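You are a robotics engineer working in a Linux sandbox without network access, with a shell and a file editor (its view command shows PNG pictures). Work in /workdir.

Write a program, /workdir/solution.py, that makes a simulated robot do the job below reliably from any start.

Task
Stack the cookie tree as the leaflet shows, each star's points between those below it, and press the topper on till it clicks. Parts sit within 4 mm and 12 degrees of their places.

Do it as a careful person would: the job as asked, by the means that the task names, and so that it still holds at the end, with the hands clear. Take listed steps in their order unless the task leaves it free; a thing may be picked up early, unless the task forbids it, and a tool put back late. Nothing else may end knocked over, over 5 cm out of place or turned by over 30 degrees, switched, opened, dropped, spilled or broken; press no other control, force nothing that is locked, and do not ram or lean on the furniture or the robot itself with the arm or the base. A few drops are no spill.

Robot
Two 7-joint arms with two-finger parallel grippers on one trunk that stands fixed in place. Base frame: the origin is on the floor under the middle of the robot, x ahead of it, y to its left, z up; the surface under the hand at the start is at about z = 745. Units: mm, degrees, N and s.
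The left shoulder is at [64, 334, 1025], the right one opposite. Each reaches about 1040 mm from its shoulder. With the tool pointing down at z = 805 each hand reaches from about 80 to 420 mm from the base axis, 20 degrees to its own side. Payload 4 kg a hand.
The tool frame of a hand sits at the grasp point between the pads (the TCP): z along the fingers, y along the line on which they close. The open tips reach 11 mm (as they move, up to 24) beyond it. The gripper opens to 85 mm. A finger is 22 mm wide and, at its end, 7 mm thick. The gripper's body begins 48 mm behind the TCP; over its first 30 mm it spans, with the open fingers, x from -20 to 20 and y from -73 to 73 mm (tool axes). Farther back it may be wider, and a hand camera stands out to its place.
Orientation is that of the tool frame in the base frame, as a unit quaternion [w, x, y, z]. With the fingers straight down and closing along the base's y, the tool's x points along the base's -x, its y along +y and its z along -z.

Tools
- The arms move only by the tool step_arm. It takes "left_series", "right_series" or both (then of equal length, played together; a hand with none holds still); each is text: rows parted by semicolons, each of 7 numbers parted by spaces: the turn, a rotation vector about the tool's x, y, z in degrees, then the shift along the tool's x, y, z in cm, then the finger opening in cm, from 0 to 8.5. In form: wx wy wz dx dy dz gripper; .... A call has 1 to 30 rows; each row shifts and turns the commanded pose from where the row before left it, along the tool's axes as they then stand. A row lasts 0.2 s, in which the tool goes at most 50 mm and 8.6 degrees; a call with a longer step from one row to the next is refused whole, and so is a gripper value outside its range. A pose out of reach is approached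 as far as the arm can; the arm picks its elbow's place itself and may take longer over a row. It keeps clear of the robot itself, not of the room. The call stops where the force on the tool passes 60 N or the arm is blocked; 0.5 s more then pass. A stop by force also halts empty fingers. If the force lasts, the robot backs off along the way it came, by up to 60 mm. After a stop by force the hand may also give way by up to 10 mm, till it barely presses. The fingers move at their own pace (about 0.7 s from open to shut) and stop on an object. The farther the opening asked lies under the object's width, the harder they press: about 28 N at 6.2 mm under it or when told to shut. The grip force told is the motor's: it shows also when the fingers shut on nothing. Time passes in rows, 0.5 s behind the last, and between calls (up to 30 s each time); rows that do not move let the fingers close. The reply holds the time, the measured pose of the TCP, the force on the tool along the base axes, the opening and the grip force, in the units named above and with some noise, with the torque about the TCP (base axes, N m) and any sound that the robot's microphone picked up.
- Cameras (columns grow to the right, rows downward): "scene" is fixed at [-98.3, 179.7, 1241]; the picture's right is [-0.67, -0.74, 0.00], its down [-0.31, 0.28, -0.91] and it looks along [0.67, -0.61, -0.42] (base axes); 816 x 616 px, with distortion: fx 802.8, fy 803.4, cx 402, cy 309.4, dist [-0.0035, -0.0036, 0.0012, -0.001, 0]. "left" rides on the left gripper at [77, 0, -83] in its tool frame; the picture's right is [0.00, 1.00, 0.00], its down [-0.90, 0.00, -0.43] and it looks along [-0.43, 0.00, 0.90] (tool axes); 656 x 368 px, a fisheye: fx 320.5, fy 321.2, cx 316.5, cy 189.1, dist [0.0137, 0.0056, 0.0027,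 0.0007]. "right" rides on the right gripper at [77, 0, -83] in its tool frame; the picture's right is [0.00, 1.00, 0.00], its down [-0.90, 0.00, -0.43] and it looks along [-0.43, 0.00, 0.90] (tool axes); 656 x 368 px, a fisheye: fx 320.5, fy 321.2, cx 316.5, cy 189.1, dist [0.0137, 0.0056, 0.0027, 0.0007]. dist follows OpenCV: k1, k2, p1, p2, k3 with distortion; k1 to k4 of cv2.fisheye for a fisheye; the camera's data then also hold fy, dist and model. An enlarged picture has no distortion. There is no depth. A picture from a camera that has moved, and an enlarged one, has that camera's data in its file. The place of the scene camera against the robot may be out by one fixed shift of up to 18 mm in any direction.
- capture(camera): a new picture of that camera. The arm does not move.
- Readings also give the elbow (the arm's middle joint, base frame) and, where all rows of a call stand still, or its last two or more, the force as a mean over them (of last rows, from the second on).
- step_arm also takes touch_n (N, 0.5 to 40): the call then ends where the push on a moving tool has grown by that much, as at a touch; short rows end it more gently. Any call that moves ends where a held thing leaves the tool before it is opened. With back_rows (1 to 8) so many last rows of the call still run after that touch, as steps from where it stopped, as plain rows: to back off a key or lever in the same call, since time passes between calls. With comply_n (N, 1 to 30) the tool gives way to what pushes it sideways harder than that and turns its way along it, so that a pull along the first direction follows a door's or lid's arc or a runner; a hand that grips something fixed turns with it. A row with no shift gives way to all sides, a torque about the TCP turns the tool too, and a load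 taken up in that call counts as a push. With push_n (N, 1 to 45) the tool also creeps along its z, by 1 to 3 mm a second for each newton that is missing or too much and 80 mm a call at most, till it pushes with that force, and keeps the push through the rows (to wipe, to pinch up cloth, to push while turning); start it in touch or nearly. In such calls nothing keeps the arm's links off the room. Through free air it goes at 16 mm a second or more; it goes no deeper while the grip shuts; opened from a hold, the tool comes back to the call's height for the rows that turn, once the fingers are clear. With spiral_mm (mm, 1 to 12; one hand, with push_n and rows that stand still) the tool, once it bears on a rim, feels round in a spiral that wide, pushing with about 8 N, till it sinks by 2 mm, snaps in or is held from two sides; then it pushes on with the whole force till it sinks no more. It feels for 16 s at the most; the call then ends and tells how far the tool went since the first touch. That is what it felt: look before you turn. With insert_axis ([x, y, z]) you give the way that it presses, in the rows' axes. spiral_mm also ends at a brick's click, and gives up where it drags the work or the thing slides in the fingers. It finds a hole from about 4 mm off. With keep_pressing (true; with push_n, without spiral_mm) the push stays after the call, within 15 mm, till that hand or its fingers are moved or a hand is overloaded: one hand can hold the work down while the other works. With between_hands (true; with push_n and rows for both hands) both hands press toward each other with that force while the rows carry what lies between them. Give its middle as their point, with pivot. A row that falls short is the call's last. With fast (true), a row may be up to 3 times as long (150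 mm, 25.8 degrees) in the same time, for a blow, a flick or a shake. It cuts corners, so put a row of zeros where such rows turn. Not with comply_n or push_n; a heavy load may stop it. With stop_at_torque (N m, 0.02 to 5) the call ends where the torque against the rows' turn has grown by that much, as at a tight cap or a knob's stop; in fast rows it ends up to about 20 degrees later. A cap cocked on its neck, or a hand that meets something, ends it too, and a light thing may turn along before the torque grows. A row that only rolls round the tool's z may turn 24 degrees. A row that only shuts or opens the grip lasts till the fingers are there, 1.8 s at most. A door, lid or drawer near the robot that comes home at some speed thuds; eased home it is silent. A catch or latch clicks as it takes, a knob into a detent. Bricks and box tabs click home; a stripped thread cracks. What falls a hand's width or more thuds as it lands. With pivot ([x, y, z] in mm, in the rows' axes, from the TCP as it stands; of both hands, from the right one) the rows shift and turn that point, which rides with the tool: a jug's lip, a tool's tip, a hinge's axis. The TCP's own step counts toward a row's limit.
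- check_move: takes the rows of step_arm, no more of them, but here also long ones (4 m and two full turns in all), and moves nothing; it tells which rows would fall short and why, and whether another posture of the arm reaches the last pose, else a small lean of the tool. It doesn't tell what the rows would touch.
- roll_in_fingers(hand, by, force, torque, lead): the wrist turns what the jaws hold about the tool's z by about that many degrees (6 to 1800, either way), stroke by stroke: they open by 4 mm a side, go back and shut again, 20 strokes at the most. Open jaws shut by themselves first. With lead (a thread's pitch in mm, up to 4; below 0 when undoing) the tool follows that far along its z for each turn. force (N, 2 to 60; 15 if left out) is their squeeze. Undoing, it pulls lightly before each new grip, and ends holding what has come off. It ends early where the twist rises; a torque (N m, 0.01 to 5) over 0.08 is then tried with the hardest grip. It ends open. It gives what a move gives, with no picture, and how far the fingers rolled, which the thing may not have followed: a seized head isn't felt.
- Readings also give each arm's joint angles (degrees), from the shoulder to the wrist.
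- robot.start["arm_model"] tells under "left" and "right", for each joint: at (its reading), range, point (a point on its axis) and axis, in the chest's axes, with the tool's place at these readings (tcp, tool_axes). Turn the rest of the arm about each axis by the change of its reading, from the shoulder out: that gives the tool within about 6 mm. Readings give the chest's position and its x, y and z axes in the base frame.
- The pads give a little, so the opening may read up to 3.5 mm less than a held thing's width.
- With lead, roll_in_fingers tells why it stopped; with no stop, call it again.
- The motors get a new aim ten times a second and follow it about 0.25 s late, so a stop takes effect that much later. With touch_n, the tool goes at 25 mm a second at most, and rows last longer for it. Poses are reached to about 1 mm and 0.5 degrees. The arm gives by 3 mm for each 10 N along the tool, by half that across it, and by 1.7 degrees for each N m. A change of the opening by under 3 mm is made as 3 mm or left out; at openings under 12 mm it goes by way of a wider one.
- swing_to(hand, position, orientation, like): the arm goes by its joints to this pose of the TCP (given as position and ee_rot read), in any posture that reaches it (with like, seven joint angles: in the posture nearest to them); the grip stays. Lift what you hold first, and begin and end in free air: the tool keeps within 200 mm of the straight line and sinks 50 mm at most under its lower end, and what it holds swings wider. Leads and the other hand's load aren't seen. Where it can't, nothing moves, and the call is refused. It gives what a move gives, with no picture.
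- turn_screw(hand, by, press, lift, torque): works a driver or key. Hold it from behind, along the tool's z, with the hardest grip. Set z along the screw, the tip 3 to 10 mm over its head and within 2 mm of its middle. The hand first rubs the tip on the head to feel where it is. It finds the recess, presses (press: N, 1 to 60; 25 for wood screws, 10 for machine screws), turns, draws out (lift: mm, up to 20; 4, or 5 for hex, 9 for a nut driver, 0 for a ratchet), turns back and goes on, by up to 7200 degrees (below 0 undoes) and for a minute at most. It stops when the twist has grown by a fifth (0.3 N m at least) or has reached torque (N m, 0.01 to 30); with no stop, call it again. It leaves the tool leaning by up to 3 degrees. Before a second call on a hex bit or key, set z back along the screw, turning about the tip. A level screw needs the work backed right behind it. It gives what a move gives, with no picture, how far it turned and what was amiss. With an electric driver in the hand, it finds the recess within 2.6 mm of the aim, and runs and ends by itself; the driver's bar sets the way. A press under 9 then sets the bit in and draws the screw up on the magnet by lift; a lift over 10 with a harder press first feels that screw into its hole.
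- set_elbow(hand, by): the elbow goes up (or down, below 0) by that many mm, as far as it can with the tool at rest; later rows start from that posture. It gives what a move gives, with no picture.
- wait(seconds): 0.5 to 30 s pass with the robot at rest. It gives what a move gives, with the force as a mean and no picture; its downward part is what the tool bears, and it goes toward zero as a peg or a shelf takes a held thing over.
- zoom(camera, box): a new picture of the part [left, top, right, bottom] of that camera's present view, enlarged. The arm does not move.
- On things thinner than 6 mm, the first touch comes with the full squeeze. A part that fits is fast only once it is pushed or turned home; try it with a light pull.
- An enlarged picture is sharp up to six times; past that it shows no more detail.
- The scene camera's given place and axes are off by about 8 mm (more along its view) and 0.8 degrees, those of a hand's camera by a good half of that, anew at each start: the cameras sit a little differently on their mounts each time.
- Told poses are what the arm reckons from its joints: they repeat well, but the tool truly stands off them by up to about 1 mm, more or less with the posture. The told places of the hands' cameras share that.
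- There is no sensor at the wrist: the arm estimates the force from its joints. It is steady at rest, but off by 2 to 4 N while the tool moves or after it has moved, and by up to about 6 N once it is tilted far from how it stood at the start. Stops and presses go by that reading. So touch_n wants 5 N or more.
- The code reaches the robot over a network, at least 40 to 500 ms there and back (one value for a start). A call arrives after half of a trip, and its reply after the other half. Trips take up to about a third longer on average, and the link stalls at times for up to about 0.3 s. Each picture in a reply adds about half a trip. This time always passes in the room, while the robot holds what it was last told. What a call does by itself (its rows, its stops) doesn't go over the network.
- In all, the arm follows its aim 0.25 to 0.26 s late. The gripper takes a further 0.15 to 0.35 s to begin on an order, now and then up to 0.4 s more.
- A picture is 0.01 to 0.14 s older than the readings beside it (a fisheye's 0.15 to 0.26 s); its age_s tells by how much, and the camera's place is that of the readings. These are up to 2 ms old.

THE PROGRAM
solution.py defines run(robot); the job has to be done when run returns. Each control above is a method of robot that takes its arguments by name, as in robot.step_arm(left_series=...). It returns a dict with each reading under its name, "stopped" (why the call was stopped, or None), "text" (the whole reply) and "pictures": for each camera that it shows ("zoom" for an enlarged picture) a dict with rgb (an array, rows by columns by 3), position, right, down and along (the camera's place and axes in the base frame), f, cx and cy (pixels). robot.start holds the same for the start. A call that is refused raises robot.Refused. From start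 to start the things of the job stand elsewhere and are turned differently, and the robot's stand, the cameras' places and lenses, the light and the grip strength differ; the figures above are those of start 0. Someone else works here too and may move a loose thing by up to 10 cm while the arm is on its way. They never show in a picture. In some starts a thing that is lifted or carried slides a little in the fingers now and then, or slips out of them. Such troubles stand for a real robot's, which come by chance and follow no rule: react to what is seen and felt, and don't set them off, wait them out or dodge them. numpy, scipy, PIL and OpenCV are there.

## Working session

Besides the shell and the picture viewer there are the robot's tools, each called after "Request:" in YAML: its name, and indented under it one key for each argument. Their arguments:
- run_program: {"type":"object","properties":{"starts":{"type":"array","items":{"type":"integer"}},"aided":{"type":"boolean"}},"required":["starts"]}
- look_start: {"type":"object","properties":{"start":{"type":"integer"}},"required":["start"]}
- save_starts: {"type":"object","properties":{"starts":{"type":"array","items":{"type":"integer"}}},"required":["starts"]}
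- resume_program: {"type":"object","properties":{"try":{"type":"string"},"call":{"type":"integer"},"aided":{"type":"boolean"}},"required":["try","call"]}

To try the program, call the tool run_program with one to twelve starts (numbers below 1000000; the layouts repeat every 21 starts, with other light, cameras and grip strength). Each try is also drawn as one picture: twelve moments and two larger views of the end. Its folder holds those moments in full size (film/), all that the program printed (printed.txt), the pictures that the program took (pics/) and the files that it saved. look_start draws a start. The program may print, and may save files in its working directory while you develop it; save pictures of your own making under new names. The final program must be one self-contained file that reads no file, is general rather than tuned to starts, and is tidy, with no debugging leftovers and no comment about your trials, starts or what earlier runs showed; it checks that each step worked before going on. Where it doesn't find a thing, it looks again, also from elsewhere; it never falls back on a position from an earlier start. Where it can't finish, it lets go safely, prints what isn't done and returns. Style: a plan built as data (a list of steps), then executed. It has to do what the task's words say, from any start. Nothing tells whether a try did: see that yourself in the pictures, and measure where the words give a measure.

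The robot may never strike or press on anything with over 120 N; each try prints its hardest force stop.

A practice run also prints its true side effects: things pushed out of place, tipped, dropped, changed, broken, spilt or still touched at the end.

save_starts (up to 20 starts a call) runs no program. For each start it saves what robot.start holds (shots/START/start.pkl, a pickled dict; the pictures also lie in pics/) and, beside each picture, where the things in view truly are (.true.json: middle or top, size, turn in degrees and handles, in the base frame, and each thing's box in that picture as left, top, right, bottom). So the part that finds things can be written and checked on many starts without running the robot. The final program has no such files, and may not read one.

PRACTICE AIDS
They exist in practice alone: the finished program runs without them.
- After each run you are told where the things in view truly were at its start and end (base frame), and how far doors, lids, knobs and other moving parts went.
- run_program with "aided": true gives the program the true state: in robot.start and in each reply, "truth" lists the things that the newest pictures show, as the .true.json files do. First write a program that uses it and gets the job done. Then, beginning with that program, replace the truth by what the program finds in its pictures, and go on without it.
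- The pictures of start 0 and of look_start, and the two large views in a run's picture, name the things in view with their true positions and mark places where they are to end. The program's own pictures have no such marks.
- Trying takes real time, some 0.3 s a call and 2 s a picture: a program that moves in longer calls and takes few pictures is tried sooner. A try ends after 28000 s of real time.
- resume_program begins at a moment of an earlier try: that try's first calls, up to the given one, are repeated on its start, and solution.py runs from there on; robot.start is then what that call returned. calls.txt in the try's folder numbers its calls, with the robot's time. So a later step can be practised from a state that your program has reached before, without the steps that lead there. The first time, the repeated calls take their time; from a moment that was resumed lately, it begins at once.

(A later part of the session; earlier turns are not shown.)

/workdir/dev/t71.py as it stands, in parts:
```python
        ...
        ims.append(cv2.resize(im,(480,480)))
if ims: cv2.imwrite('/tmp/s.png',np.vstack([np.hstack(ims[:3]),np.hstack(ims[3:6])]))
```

View /tmp/ends.png

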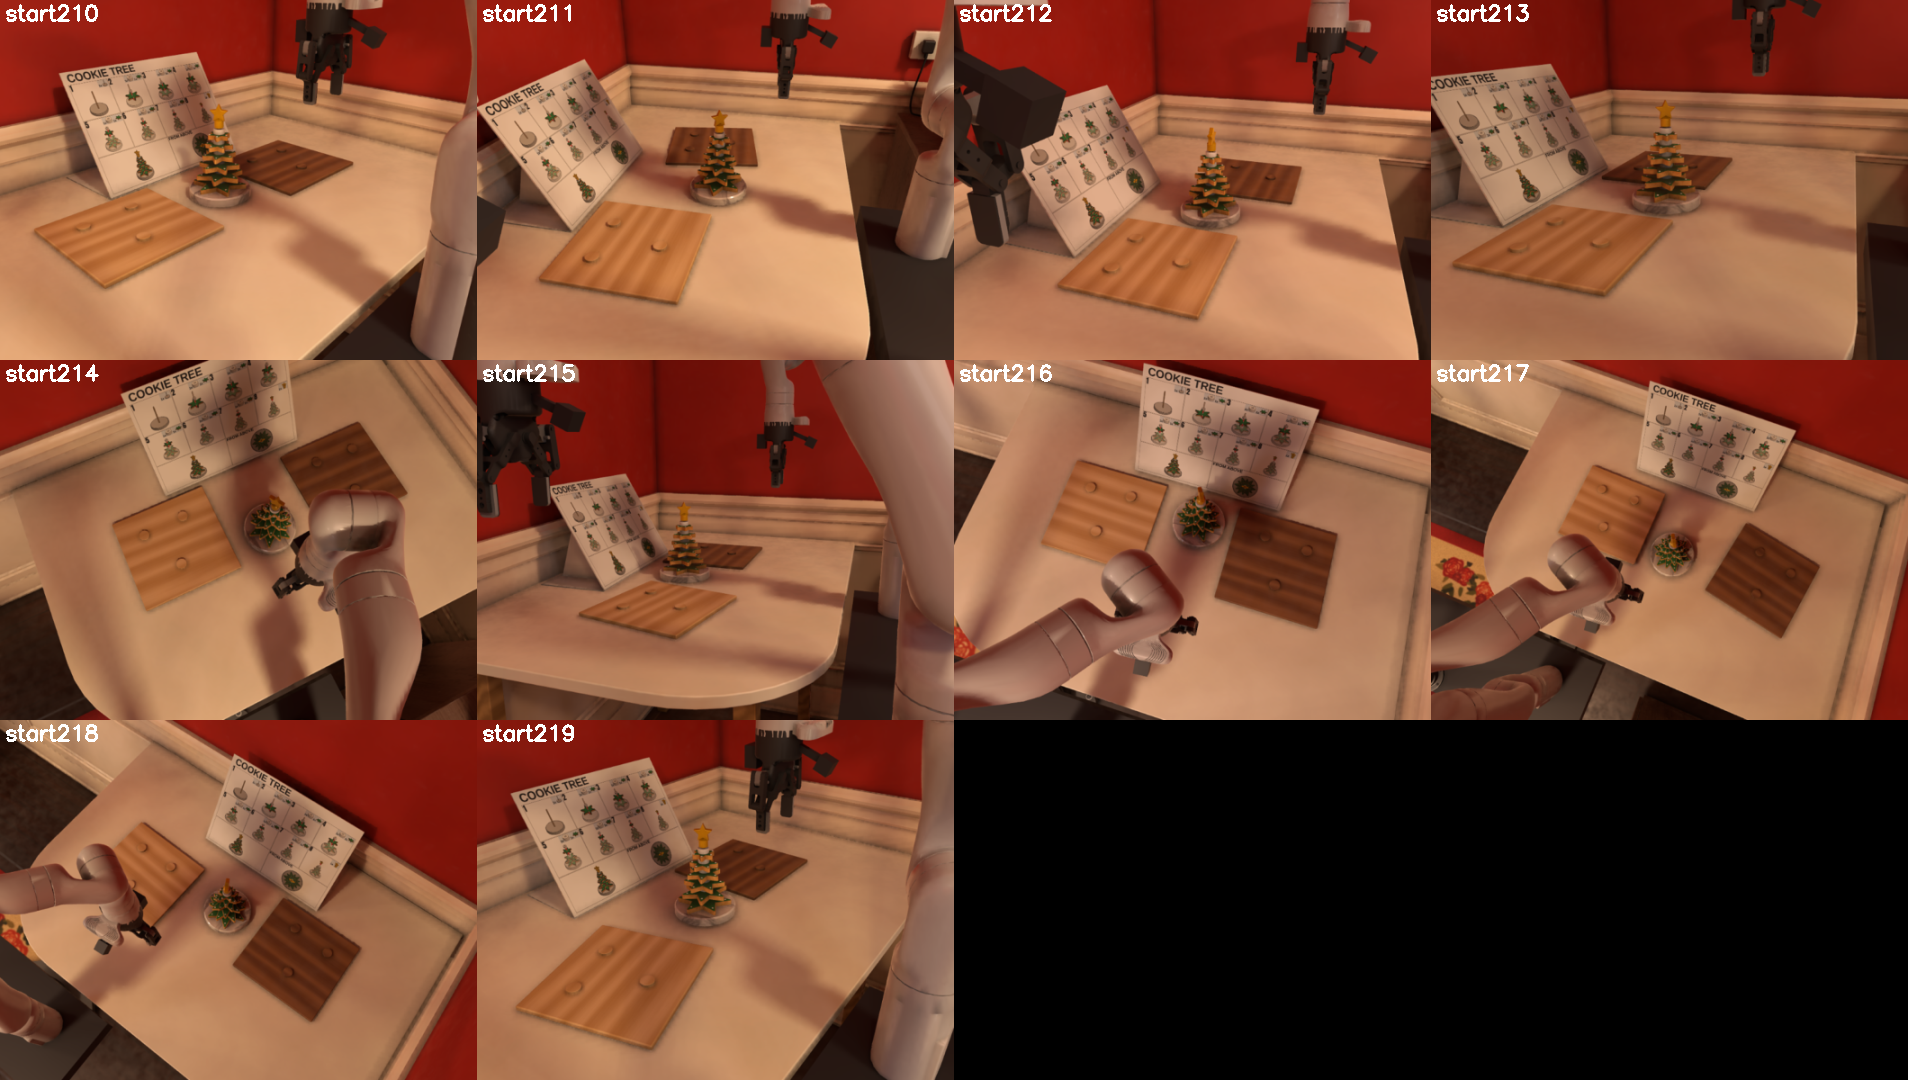

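```bash
cd /workdir && ls runs/035_start216/pics | grep png | sed -n 1,140p | tr '\n' ' '; echo; ls runs/035_start216/film; sed -n 95,330p runs/035_start216/calls.txt | awk '{printf "%s:%s:%s ", $1,$2,substr($4,1,5)}'
```

```text
000_left.png 000_right.png 000_scene.png 003_right.png 006_right.png 008_right.png 011_right.png 013_right.png 016_right.png 020_zoom.png 023_zoom.png 025_zoom.png 027_zoom.png 032_zoom.png 036_zoom.png 039_zoom.png 041_zoom.png 045_zoom.png 047_zoom.png 051_zoom.png 053_zoom.png 057_zoom.png 059_zoom.png 062_zoom.png 064_zoom.png 068_zoom.png 070_zoom.png 074_zoom.png 076_zoom.png 078_zoom.png 081_zoom.png 083_zoom.png 085_zoom.png 089_zoom.png 091_zoom.png 094_zoom.png 096_zoom.png 100_zoom.png 102_zoom.png 106_zoom.png 108_zoom.png 112_zoom.png 114_zoom.png 119_zoom.png 123_zoom.png 127_zoom.png 129_zoom.png 133_zoom.png 135_zoom.png 136_zoom.png 139_zoom.png 142_zoom.png 145_zoom.png 147_zoom.png 149_zoom.png 152_zoom.png 157_zoom.png 161_zoom.png 164_zoom.png 166_zoom.png 171_zoom.png 173_zoom.png 174_zoom.png 177_zoom.png 180_zoom.png 182_zoom.png 185_zoom.png 187_zoom.png 190_zoom.png 196_zoom.png 199_zoom.png 202_zoom.png 205_zoom.png 208_zoom.png 210_zoom.png 211_zoom.png 214_zoom.png 217_zoom.png 219_zoom.png 234_zoom.png 236_zoom.png 239_right.png 241_right.png 243_right.png 245_right.png 247_right.png 249_right.png 251_right.png 254_right.png 257_zoom.png 259_zoom.png 264_zoom.png 267_zoom.png 270_zoom.png 272_zoom.png 275_zoom.png 277_zoom.png 278_zoom.png 282_zoom.png 285_zoom.png 287_zoom.png 302_zoom.png 304_zoom.png 308_right.png 310_right.png 312_right.png 314_right.png 316_right.png 318_right.png 320_right.png 322_right.png 325_zoom.png 327_zoom.png 331_zoom.png 334_zoom.png 337_zoom.png 339_zoom.png 343_zoom.png 345_zoom.png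 346_zoom.png 349_zoom.png 352_zoom.png 354_zoom.png 368_zoom.png 370_zoom.png 372_right.png 374_right.png 377_right.png 379_right.png 381_right.png 383_right.png 385_right.png 387_right.png 390_zoom.png 392_zoom.png 397_zoom.png 400_zoom.png 403_zoom.png 405_zoom.png 408_zoom.png 
00_0s.png
01_38s.png
02_87s.png
03_136s.png
04_192s.png
05_281s.png
06_442s.png
07_631s.png
08_827s.png
09_971s.png
10_1134s.png
11_1326s.png
95:171.3:step_ 96:175.9:step_ 97:176.0:zoom 98:177.3:step_ 99:181.0:step_ 100:181.1:zoom 101:182.6:step_ 102:183.8:step_ 103:185.4:step_ 104:185.5:zoom 105:186.9:step_ 106:187.0:zoom 107:187.2:check 108:191.7:step_ 109:191.8:zoom 110:193.6:step_ 111:193.7:zoom 112:194.4:zoom 113:195.9:step_ 114:197.0:step_ 115:197.1:zoom 116:198.3:step_ 117:200.1:step_ 118:200.2:zoom 119:203.4:step_ 120:203.5:zoom 121:206.8:step_ 122:206.8:zoom 123:210.1:step_ 124:210.1:zoom 125:211.6:step_ 126:213.1:step_ 127:213.2:zoom 128:217.5:check 129:220.2:step_ 130:225.4:step_ 131:225.5:zoom 132:226.8:step_ 133:230.5:step_ 134:230.6:zoom 135:232.1:step_ 136:233.8:step_ 137:233.9:zoom 138:235.4:step_ 139:235.4:zoom 140:235.6:check 141:242.2:step_ 142:249.0:step_ 143:249.1:zoom 144:250.9:step_ 145:251.0:zoom 146:251.5:zoom 147:252.9:step_ 148:254.1:step_ 149:254.1:zoom 150:255.4:step_ 151:256.9:step_ 152:257.0:zoom 153:260.2:step_ 154:260.2:zoom 155:263.4:step_ 156:263.5:zoom 157:266.5:step_ 158:266.6:zoom 159:267.9:step_ 160:269.4:step_ 161:269.5:zoom 162:269.8:check 163:276.5:step_ 164:280.7:step_ 165:285.3:step_ 166:285.4:zoom 167:286.8:step_ 168:291.3:step_ 169:291.4:zoom 170:292.9:step_ 171:294.1:step_ 172:294.1:zoom 173:295.6:step_ 174:295.7:zoom 175:295.9:check 176:300.2:step_ 177:300.3:zoom 178:302.1:step_ 179:302.2:zoom 180:302.8:zoom 181:304.2:step_ 182:305.6:step_ 183:305.6:zoom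 184:306.9:step_ 185:308.5:step_ 186:308.5:zoom 187:310.4:step_ 188:310.5:zoom 189:311.4:step_ 190:312.0:check 191:316.4:step_ 192:323.7:step_ 193:326.1:step_ 194:329.6:step_ 195:330.8:step_ 196:332.3:step_ 197:335.9:step_ 198:337.0:step_ 199:339.8:step_ 200:340.8:step_ 201:340.9:zoom 202:342.5:step_ 203:342.6:zoom 204:354.9:step_ 205:354.9:captu 206:357.9:step_ 207:358.0:captu 208:361.2:step_ 209:361.2:captu 210:364.0:step_ 211:364.1:captu 212:367.1:step_ 213:367.1:captu 214:370.3:step_ 215:370.4:captu 216:372.4:step_ 217:372.4:captu 218:375.8:step_ 219:375.9:captu 220:384.2:step_ 221:385.3:step_ 222:385.3:zoom 223:386.9:step_ 224:387.0:zoom 225:388.2:check 226:392.2:step_ 227:397.4:step_ 228:397.5:zoom 229:398.8:step_ 230:402.5:step_ 231:402.6:zoom 232:404.1:step_ 233:406.0:step_ 234:406.0:zoom 235:407.5:step_ 236:407.6:zoom 237:407.7:check 238:413.5:step_ 239:413.5:zoom 240:415.3:step_ 241:415.4:zoom 242:416.0:zoom 243:417.5:step_ 244:418.6:step_ 245:418.7:zoom 246:420.0:step_ 247:421.7:step_ 248:421.8:zoom 249:423.7:step_ 250:423.8:zoom 251:424.6:step_ 252:425.2:check 253:431.8:step_ 254:434.6:step_ 255:441.9:step_ 256:444.4:step_ 257:447.9:step_ 258:449.1:step_ 259:450.7:step_ 260:454.2:step_ 261:455.4:step_ 262:459.3:step_ 263:460.4:step_ 264:460.4:zoom 265:462.0:step_ 266:462.1:zoom 267:479.4:step_ 268:483.1:step_ 269:483.1:captu 270:486.2:step_ 271:486.2:captu 272:489.4:step_ 273:489.4:captu 274:492.2:step_ 275:492.3:captu 276:495.5:step_ 277:495.5:captu 278:498.7:step_ 279:498.7:captu 280:500.8:step_ 281:500.8:captu 282:504.4:step_ 283:504.5:captu 284:509.3:step_ 285:509.4:zoom 286:511.7:step_ 287:511.8:zoom 288:513.0:check 289:516.3:step_ 290:521.5:step_ 291:521.6:zoom 292:522.9:step_ 293:526.6:step_ 294:526.7:zoom 295:528.2:step_ 296:529.9:step_ 297:529.9:zoom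 298:531.4:step_ 299:531.5:zoom 300:531.6:check 301:537.2:step_ 302:537.3:zoom 303:539.1:step_ 304:539.1:zoom 305:539.8:zoom 306:541.2:step_ 307:542.4:step_ 308:542.4:zoom 309:543.7:step_ 310:545.2:step_ 311:545.3:zoom 312:547.2:step_ 313:547.2:zoom 314:548.1:step_ 315:548.7:check 316:553.1:step_ 317:560.4:step_ 318:562.8:step_ 319:566.3:step_ 320:567.5:step_ 321:569.0:step_ 322:572.6:step_ 323:573.8:step_ 324:576.6:step_ 325:577.5:step_ 326:577.6:zoom 327:579.2:step_ 328:579.3:zoom 329:592.6:step_ 330:592.7:captu 
```

```bash
cd /workdir && ls src; cat src/f_*.py
```

```text
a_geometry.py
b_shapes.py
c_vision.py
d_detect.py
e_arm.py
f_scene.py
g_job.py
# ---------------------------------------------------------------- what stands where, and room for the hand

SAFE_HEIGHT, HOVER = TIP_HEIGHT + 20, 80
MARGINS = {12: 0, 7: 1, 4: 2.5, 2: 5}
SHUT = Grip(None, 0, 0, 0)


class Relief:
    """The height of what stands on each square mm of the table, everything widened by a margin."""
    CORNER, SIZE = np.array([0, -1400]), np.array([1200, 1900])

    def __init__(self, solids, margin):
        self.heights = np.full(self.SIZE[::-1], TABLE, np.float32)
        for solid in sorted(solids, key=lambda solid: solid[:, 2].max()):
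            hull, top = cv2.convexHull(self.cells(solid)), float(solid[:, 2].max())
            cv2.fillConvexPoly(self.heights, hull, top)
            cv2.polylines(self.heights, [hull], True, top, 2 * margin)

    def cells(self, points):
        return (points[:, :2] - self.CORNER).round().clip(0, self.SIZE - 1).astype(np.int32)

    def under(self, points):
        columns, rows = self.cells(points).T
        return self.heights[rows, columns]

    def room(self, points):
        """How far the points could sink before one of them touches something."""
        return (points[:, 2] - self.under(points)).min()

    def hides(self, point, eye):
        return self.room(point + unit(eye - point) * np.arange(0, length(eye - point), 2)[:, None]) < 0


class Scene:
    """The fixtures, the parts stacked so far and the loose parts, as they were last seen."""

    def __init__(self):
        self.tip = self.leaflet = None
        self.boards, self.risers, self.loose, self.tree = [], [], [], []

    @property
    def stacked_height(self):
        return sum(part.kind.height for part in self.tree)

    def seat(self, kind, yaw):
        """Where a part of this kind comes to lie as the next one on the dowel."""
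        return upright(self.tip + UP * (self.stacked_height + kind.foot - DOWEL_LENGTH), yaw)

    def seat_yaws(self, kind):
        """Stars go between the points below. For the others this puts the fingers where there is room."""
        stars = [yaw_of(part.frame) for part in self.tree if part.kind.radius > MINT.radius]
        if not stars:
            first = yaw_of(self.leaflet) + 90
        elif kind is TOPPER:
            first = stars[0]
        else:
            first = stars[-1] + (0 if kind is MINT else 30)
        return first + np.arange(0, 360, 60)

    def missing(self, kinds):
        """Those of the kinds of which a part is neither on the tree nor known to lie about."""
        known = [part.kind for part in self.tree + self.loose]
        return [kind for kind in kinds if known.count(kind) < STACK.count(kind)]

    def add(self, part):
        """Notes a loose part, and the riser that it must lie on if it is a star clear of its board."""
        if all(apart(part.frame, other.frame) > 11 for other in self.loose + self.tree):
            gap = part.bottom - self.relief(1).under(part.middle[None])[0]
            if part.kind in STARS and lean(part.frame) < 1 and abs(gap - RISER_HEIGHT) < 3:
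                self.risers.append(RISER + np.append(part.frame[:2, 3], TABLE + 2 * BOARD_HALF[2]))
            sunk = -gap if gap > -3 or gap > -7 and lean(part.frame) < 4 else TABLE - part.bottom
            part.frame = shifted(part.frame, UP * max(sunk, 0))
            self.loose.append(part)

    def move_tree(self, tip):
        for part in self.tree:
            part.frame = shifted(part.frame, tip - self.tip)
        self.tip = tip

    def solids(self, without=None):
        """All that is known to be on the table, but for the boards and risers."""
        solids = [solid for part in self.tree + self.loose if part is not without for solid in part.solids]
        if self.tip is not None:
            solids += [solid + self.tip for solid in STAND_SOLIDS] + [placed(self.leaflet, strip) for strip in LEAFLET_STRIPS]
        return solids

    def relief(self, margin, without=None):
        return Relief([placed(board, BOARD.solids[0]) for board in self.boards] + self.risers + self.solids(without), margin)

    def free_spots(self, radius):
        """Points of the table and the boards with level ground and nothing standing on it within the radius."""
        bare, wide = self.relief(1), self.relief(int(radius) + 20)
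        spots = grid(range(380, 700, 30), range(-880, -100, 30), [0])
        spots[:, 2] = [bare.under(spot + circle(.6 * radius + 8, 0, 12)).min() for spot in spots]
        return spots[wide.under(spots) < np.minimum(spots[:, 2] + 1, TABLE + 12)]


def awkwardness(spots):
    """The cost of a spot's being nearer or farther than suits the arm best."""
    return abs(length(spots - SHOULDER, axis=-1) - 550) / 30


def ranked(options):
    """Those of the options (cost, ...) that are possible, the cheapest first."""
    return sorted((option for option in options if option[0] < np.inf), key=lambda option: option[0])


class Planner:
    """Rates poses of the hand by the room around it and by the strain on the arm."""

    def __init__(self, scene, without=None):
        self.scene, self.reliefs = scene, {margin: scene.relief(margin, without) for margin in MARGINS}

    def cost(self, hand, grip):
        """Infinite unless the hand can come down to this pose from above and work its fingers there."""
        if hand[2, 2] > -.3:
            return np.inf
        top = lifted(shifted(hand, UP * HOVER), SAFE_HEIGHT + 50)
        effort, roll = max(strain(hand), strain(top)), posture(hand).roll
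        if effort > MOST_STRAIN or abs(posture(top).roll - roll) > 75:
            return np.inf
        points = placed(hand, hand_points(grip.width, grip.width + FINGER_GAP))
        crowding = next((cost for margin, cost in MARGINS.items() if self.reliefs[margin].room(points) > .7), np.inf)
        return crowding + 3 * effort + 20 * (effort > 1) + abs(wrap(roll + 120)) / 100

    def placings(self, kind, grip, held):
        """The ways (cost, seat) to put the part, held so, on the tree."""
        seats = [self.scene.seat(kind, yaw) for yaw in self.scene.seat_yaws(kind) if grip.stacks]
        return ranked((self.cost(seat @ inverse(held), grip), seat) for seat in seats)


def laying(hold):
    """The poses of the hand that lay the held part on the origin, the right way up.

    Where the wrist cannot tilt that far, the part is stood on its edge and laid over, swivelling in the fingers.
    One that is held by its top and bottom is laid on its side.
    """
    by_ends = abs(hold.frame[1, 2]) > .7
    axis, either_way = hold.frame[:3, 1 if by_ends else 2], by_ends or hold.kind is MINT
    levels = wrap(np.degrees(np.arctan2(-axis[0], -axis[2])) + np.array([0, 180 * either_way]))
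    tilt, level = min(zip(levels.clip(-70, 40), levels), key=lambda pair: abs(pair[0] - pair[1]))
    hand, width = pose(axes=pointing(0, tilt)), hold.grip.width
    points, lowest = placed(hand, hold.points), placed(hand, hand_points(width, width + FINGER_GAP))[:, 2].min()
    edge, pads = points[points[:, 2].argmin()], placed(hand, UP * (finger_reach(width) - 4))
    foot = edge + turn(Y * (tilt - level)) @ (points.mean(0) - edge)
    foot[2] = min(edge[2] + .5, lowest - 1)
    first, *arc = [shifted(hand, turn(Y * angle) @ (pads - edge) + edge - pads - foot) for angle in np.linspace(0, tilt - level, 15)]
    return [first] + [step for step in arc if step[2, 3] + lowest > 3]


def grasps(scene, kind, eye, tried):
    """The ways (cost, part, its frame as the grip needs it, grip) to take a part of this kind.

    The camera, at `eye` on the hand, should see the part, and the hand should not come as it did in `tried`.
    """
    planner, options = Planner(scene), []
    costs = [min([cost for cost, _ in planner.placings(kind, grip, inverse(grip.hand))], default=50)
             for grip in kind.grips]
    for part in [part for part in scene.loose if part.kind is kind]:
        planner, itself = Planner(scene, without=part), Relief(part.solids, 1)
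        sights = part.middle + circle(kind.radius / 2, 5, 4)
        for frame in [part.frame @ symmetry for symmetry in kind.turns]:
            for grip, placing in zip(kind.grips, costs):
                hand = frame @ grip.hand
                cost = planner.cost(hand, grip)
                if cost < np.inf and itself.room(placed(hand, hand_points(grip.width + FINGER_GAP))) > 0:
                    hidden = sum(planner.reliefs[2].hides(point, placed(hand, eye)) for point in sights)
                    again = sum(apart(hand, old) < 25 and abs(swing_between(old, hand)) < 45 for old in tried)
                    options.append((cost + grip.cost + placing + 3 * hidden + 20 * again, part, frame, grip))
    return ranked(options)


def shoves(scene, part):
    """The ways (cost, pose of the shut hand beside the part, shift) to push it toward open ground."""
    before, after, ground = Planner(scene), Planner(scene, without=part), scene.relief(0, without=part)
    spots, options = scene.free_spots(part.kind.radius), []
    for angle, lift in grid(range(0, 360, 15), (2.5, 7.5, 14.5)):
        ahead, upper = heading(angle), part.points[part.points[:, 2] > part.bottom + lift + 3]
        rooms = [ground.room(part.points + ahead * travel) for travel in range(0, 51, 10)]
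        if not len(upper) or min(rooms) < min(rooms[0], 0) - 1.5:
            continue
        middle = (upper.min(0) + upper.max(0)) / 2
        behind = np.append((middle - ahead * (((middle - upper) @ ahead).max() + 20))[:2], part.bottom + lift)
        rest = (length((spots - part.middle - ahead * 45)[:, :2], axis=1) / 5 + 2 * awkwardness(spots)).min(initial=500)
        for azimuth, tilt in grid(angle + np.array([-120, -90, -60, 60, 90, 120]), (0, 20, 40, 55)):
            hand = upright(behind, azimuth) @ pinch(UP * 11 * np.sin(np.radians(tilt)), tilt, 0, (11, 0))
            cost = before.cost(hand, SHUT)
            if cost < np.inf:
                cost += sum(after.cost(shifted(hand, ahead * travel), SHUT) for travel in (20, 40, 60)) / 3
                options.append((cost + rest + lift / 5, hand, ahead * 60))
    return ranked(options)
```

```bash
cd /workdir && cat > /tmp/sheet.py <<'E'
import cv2,sys,numpy as np,glob
d=sys.argv[1]; T=[]
for n in sys.argv[2:]:
    f=glob.glob(f'{d}/pics/{int(n):03d}_*.png')[0]; im=cv2.imread(f); s=min(380/im.shape[1],300/im.shape[0]); im=cv2.resize(im,None,fx=s,fy=s,interpolation=cv2.INTER_AREA)
    t=np.zeros((300,380,3),np.uint8); t[:im.shape[0],:im.shape[1]]=im; cv2.putText(t,n,(5,20),0,.7,(255,255,255),2); T.append(t)
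while len(T)%5: T.append(T[0]*0)
cv2.imwrite('/tmp/s.png',np.vstack([np.hstack(T[i:i+5]) for i in range(0,len(T),5)]))
E
python3 /tmp/sheet.py runs/035_start216 199 202 205 211 214 217 219 234 270 272 278 282 285 287 302 339 346 349 352 354; cat src/e_arm.py | sed -n 1,260p
```

```text
# ---------------------------------------------------------------- the arm and its camera

SHOULDER = np.array([60., -335., 1025.])
UPPER_ARM, FOREARM, WRIST_TO_TCP = 420., 314., 309.5
MOST_STRAIN = 1.25
USUAL_JOINTS = [-20, 5, 0, 95, 0, 80, -110]
MOST_SQUEEZE, SLACK = 8., 2.5
FELL_SHORT = 'the arm fell short'

Posture = namedtuple('Posture', 'span bearing bend roll')


class Trouble(Exception):
    """Something did not go as it should; the step may be tried again."""


def posture(hand):
    """How the right arm, with its elbow up, stands to bring the hand to this pose."""
    wrist = placed(hand, UP * -WRIST_TO_TCP) - SHOULDER
    span, along = length(wrist), unit(wrist)
    cosine = min(1, (UPPER_ARM ** 2 + span ** 2 - FOREARM ** 2) / (2 * UPPER_ARM * span))
    elbow = UPPER_ARM * (cosine * along + np.sqrt(1 - cosine ** 2) * unit(UP - along * along[2]))
    forearm = unit(wrist - elbow) @ hand[:3, :3]
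    return Posture(span, bearing(wrist), np.degrees(np.arccos(forearm[2])), bearing(forearm))


def strain(hand):
    """0 for an easy pose of the right arm; from 1 on a joint is too near its limit."""
    span, _, bend, roll = posture(hand)
    return max(0, (span - 665) / 52, (330 - span) / 65, (bend - 95) / 17, (28 - bend) / 18, (abs(roll) - 140) / 28)


def lifted(hand, height):
    """The hand raised to the height, or as far toward it as the arm gets without stretching."""
    wrist = placed(hand, UP * -WRIST_TO_TCP) - SHOULDER
    return raised(hand, min(height, hand[2, 3] - wrist[2] + np.sqrt(max(0, 700 ** 2 - wrist[:2] @ wrist[:2]))))


def swing_between(start, goal):
    """The turn about the vertical from one pose to the other that keeps the wrist off its end stop."""
    before, after = posture(start), posture(goal)
    expected = after.roll - before.roll + after.bearing - before.bearing
    return expected + wrap(yaw_of(goal) - yaw_of(start) - expected)


def way(start, goal, swing=0, stride=40, twist=8):
    """Poses along the straight line to the goal, turning about the vertical by `swing` and for the rest."""
    rest = turn_vector((turn(UP * swing) @ start[:3, :3]).T @ goal[:3, :3])
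    count = int(max(apart(start, goal) / stride, (abs(swing) + length(rest)) / twist)) + 1
    return [pose(start[:3, 3] + share * (goal - start)[:3, 3], turn(UP * swing * share) @ start[:3, :3] @ turn(rest * share))
            for share in np.arange(1, count + 1) / count]


def eased(hand):
    """The pose with the fingers straight down, drawn in to where the wrist can turn freely."""
    out = (hand[:3, 3] - SHOULDER) * [1, 1, 0]
    return pose(hand[:3, 3] - unit(out) * max(0, length(out) - 480), pointing(yaw_of(hand), 0))


def through(knots, stride, twist):
    return knots[:1] + [step for leg in zip(knots, knots[1:]) for step in way(*leg, swing_between(*leg), stride, twist)]


class Arm:
    """One arm, moved through poses. `hand` is where it is, `aim` where it was last sent."""

    def __init__(self, robot, side):
        self.robot, self.side = robot, side
        self.sounds = ''
        self.read(robot.start)
        self.aim, self.grip = self.hand, WIDE_OPEN
        self.firmness, self.stuck = 4.5, False

    def read(self, reply):
        axes = Rotation.from_quat(np.roll(reply[f'{self.side}_ee_rot'], -1)).as_matrix()
        self.hand = pose(reply[f'{self.side}_position'], axes)
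        self.opening, self.force, self.joints = (reply[f'{self.side}_{name}'] for name in ('opening', 'grip_force', 'joint angles'))
        self.sounds += str(reply.get('heard') or '')

    @property
    def astray(self):
        """Whether the arm is stuck, or its shoulder or wrist has got into the mirrored posture, which reaches less."""
        return self.stuck or self.joints[5] < 0 or self.joints[1] < -10 and abs(self.joints[2]) > 90

    def swing(self, goal):
        """Goes to the goal by the joints, if there is a way, to stand there in the usual posture."""
        rotation = np.roll(Rotation.from_matrix(goal[:3, :3]).as_quat(), 1)
        with suppress(self.robot.Refused):
            self.read(self.robot.swing_to(hand=self.side, position=goal[:3, 3].tolist(), orientation=rotation.tolist(),
                                          like=USUAL_JOINTS))
        self.aim, self.stuck = self.hand, False

    def series(self, poses):
        steps = [inverse(before) @ after for before, after in zip([self.aim, *poses], poses)]
        rows = [(*turn_vector(step[:3, :3]), *step[:3, 3] / 10, self.grip / 10) for step in steps]
        return {f'{self.side}_series': '; '.join(' '.join(f'{value:.4f}' for value in row) for row in rows)}

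    def follow(self, poses, **options):
        """Runs through the poses, and tells why if it did not get to their end."""
        for first in range(0, len(poses), 30):
            batch = poses[first:first + 30]
            reply = self.robot.step_arm(**self.series(batch), **options)
            self.read(reply)
            if reply['stopped'] or apart(self.hand, batch[-1]) > 7:
                self.aim = self.hand
                return reply['stopped'] or FELL_SHORT
            self.aim = blend(batch[-1], self.hand, .25)
        return None

    def move(self, *poses, **options):
        stopped = self.follow([*poses, poses[-1]], **options)
        self.stuck = stopped == FELL_SHORT
        if stopped:
            raise Trouble(stopped)

    def glide(self, goal, stride=25):
        self.move(*way(self.aim, goal, stride=stride, twist=5))

    def feel(self, goal, force=8, stride=10):
        """Goes to the goal slowly, and tells whether a touch ended the move early."""
        return bool(self.follow(way(self.aim, goal, stride=stride, twist=2) + [goal], touch_n=force))

    def home_in(self, goal):
        """A short move whose remaining error the next move makes up for in full."""
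        self.glide(goal, stride=4)
        self.aim = self.hand

        self.grip = min(opening, WIDE_OPEN)
        self.follow([self.aim])

    def clasp(self, grip):
        """Shuts the fingers only as far under the width as the force takes, and learns their force per mm."""
        squeeze = np.clip(1 + grip.force / self.firmness, 3.5, MOST_SQUEEZE)
        self.set_grip(grip.width - squeeze)
        if self.force > SLACK and squeeze < MOST_SQUEEZE:
            self.firmness = self.force / max(self.opening - self.grip, 1)
            if self.force < .75 * grip.force:
                self.set_grip(self.grip - 3.2)

    def press(self, force):
        """Pushes along the fingers with the force, and eases off again."""
        for push in (force, 5):
            self.follow([self.aim] * 6, push_n=push)
        self.aim = self.hand

    def reaches(self, poses):
        thinned = poses[::-1][::len(poses) // 12 + 1][::-1]
        return 'fall short' not in self.robot.check_move(**self.series(thinned))['text']


class Camera:
    """The camera on an arm's hand; `correction` takes its told pose to its true one."""

    def __init__(self, arm):
        self.arm, self.picture = arm, arm.robot.start['pictures'][arm.side]
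        self.told_mount, self.count = inverse(arm.hand) @ self.told(self.picture), 0
        self.correction = np.eye(4)

    @staticmethod
    def told(picture):
        axes = np.column_stack([picture[name] for name in ('right', 'down', 'along')])
        return pose(picture['position'], Rotation.from_matrix(axes).as_matrix())

    @property
    def mount(self):
        return self.told_mount @ self.correction

    @property
    def eye(self):
        return self.mount[:3, 3]

    def view(self, picture):
        told = self.told(picture)
        self.count += 1
        self.told_mount = blend(self.told_mount, inverse(self.arm.hand) @ told, 1 / self.count)
        return View(picture, told, self.correction, told @ inverse(self.told_mount), self.arm.opening)

    def capture(self):
        return self.view(self.arm.robot.capture(camera=self.arm.side)['pictures'][self.arm.side])

    def zoom(self, points, margin):
        """An enlarged picture of the points and of `margin` mm around them."""
        lens, middle = Lens(self.picture, self.arm.hand @ self.mount), np.mean(points, 0)
        pixels = lens.project(points)
        half = max(55, np.ptp(pixels, axis=0).max() / 2 + margin * lens.pixels_per_mm(middle))
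        half = np.minimum(half, lens.size / 2)
        centre = np.clip((pixels.min(0) + pixels.max(0)) / 2, half, lens.size - half)
        box = [int(value) for value in (*(centre - half), *(centre + half))]
        return self.view(self.arm.robot.zoom(camera=self.arm.side, box=box)['pictures']['zoom'])

    def facing(self, point, axes, distance):
        """The hand's pose, in these axes, that has the point in the middle of the picture."""
        return pose(point - axes @ placed(self.mount, UP * distance), axes)
```

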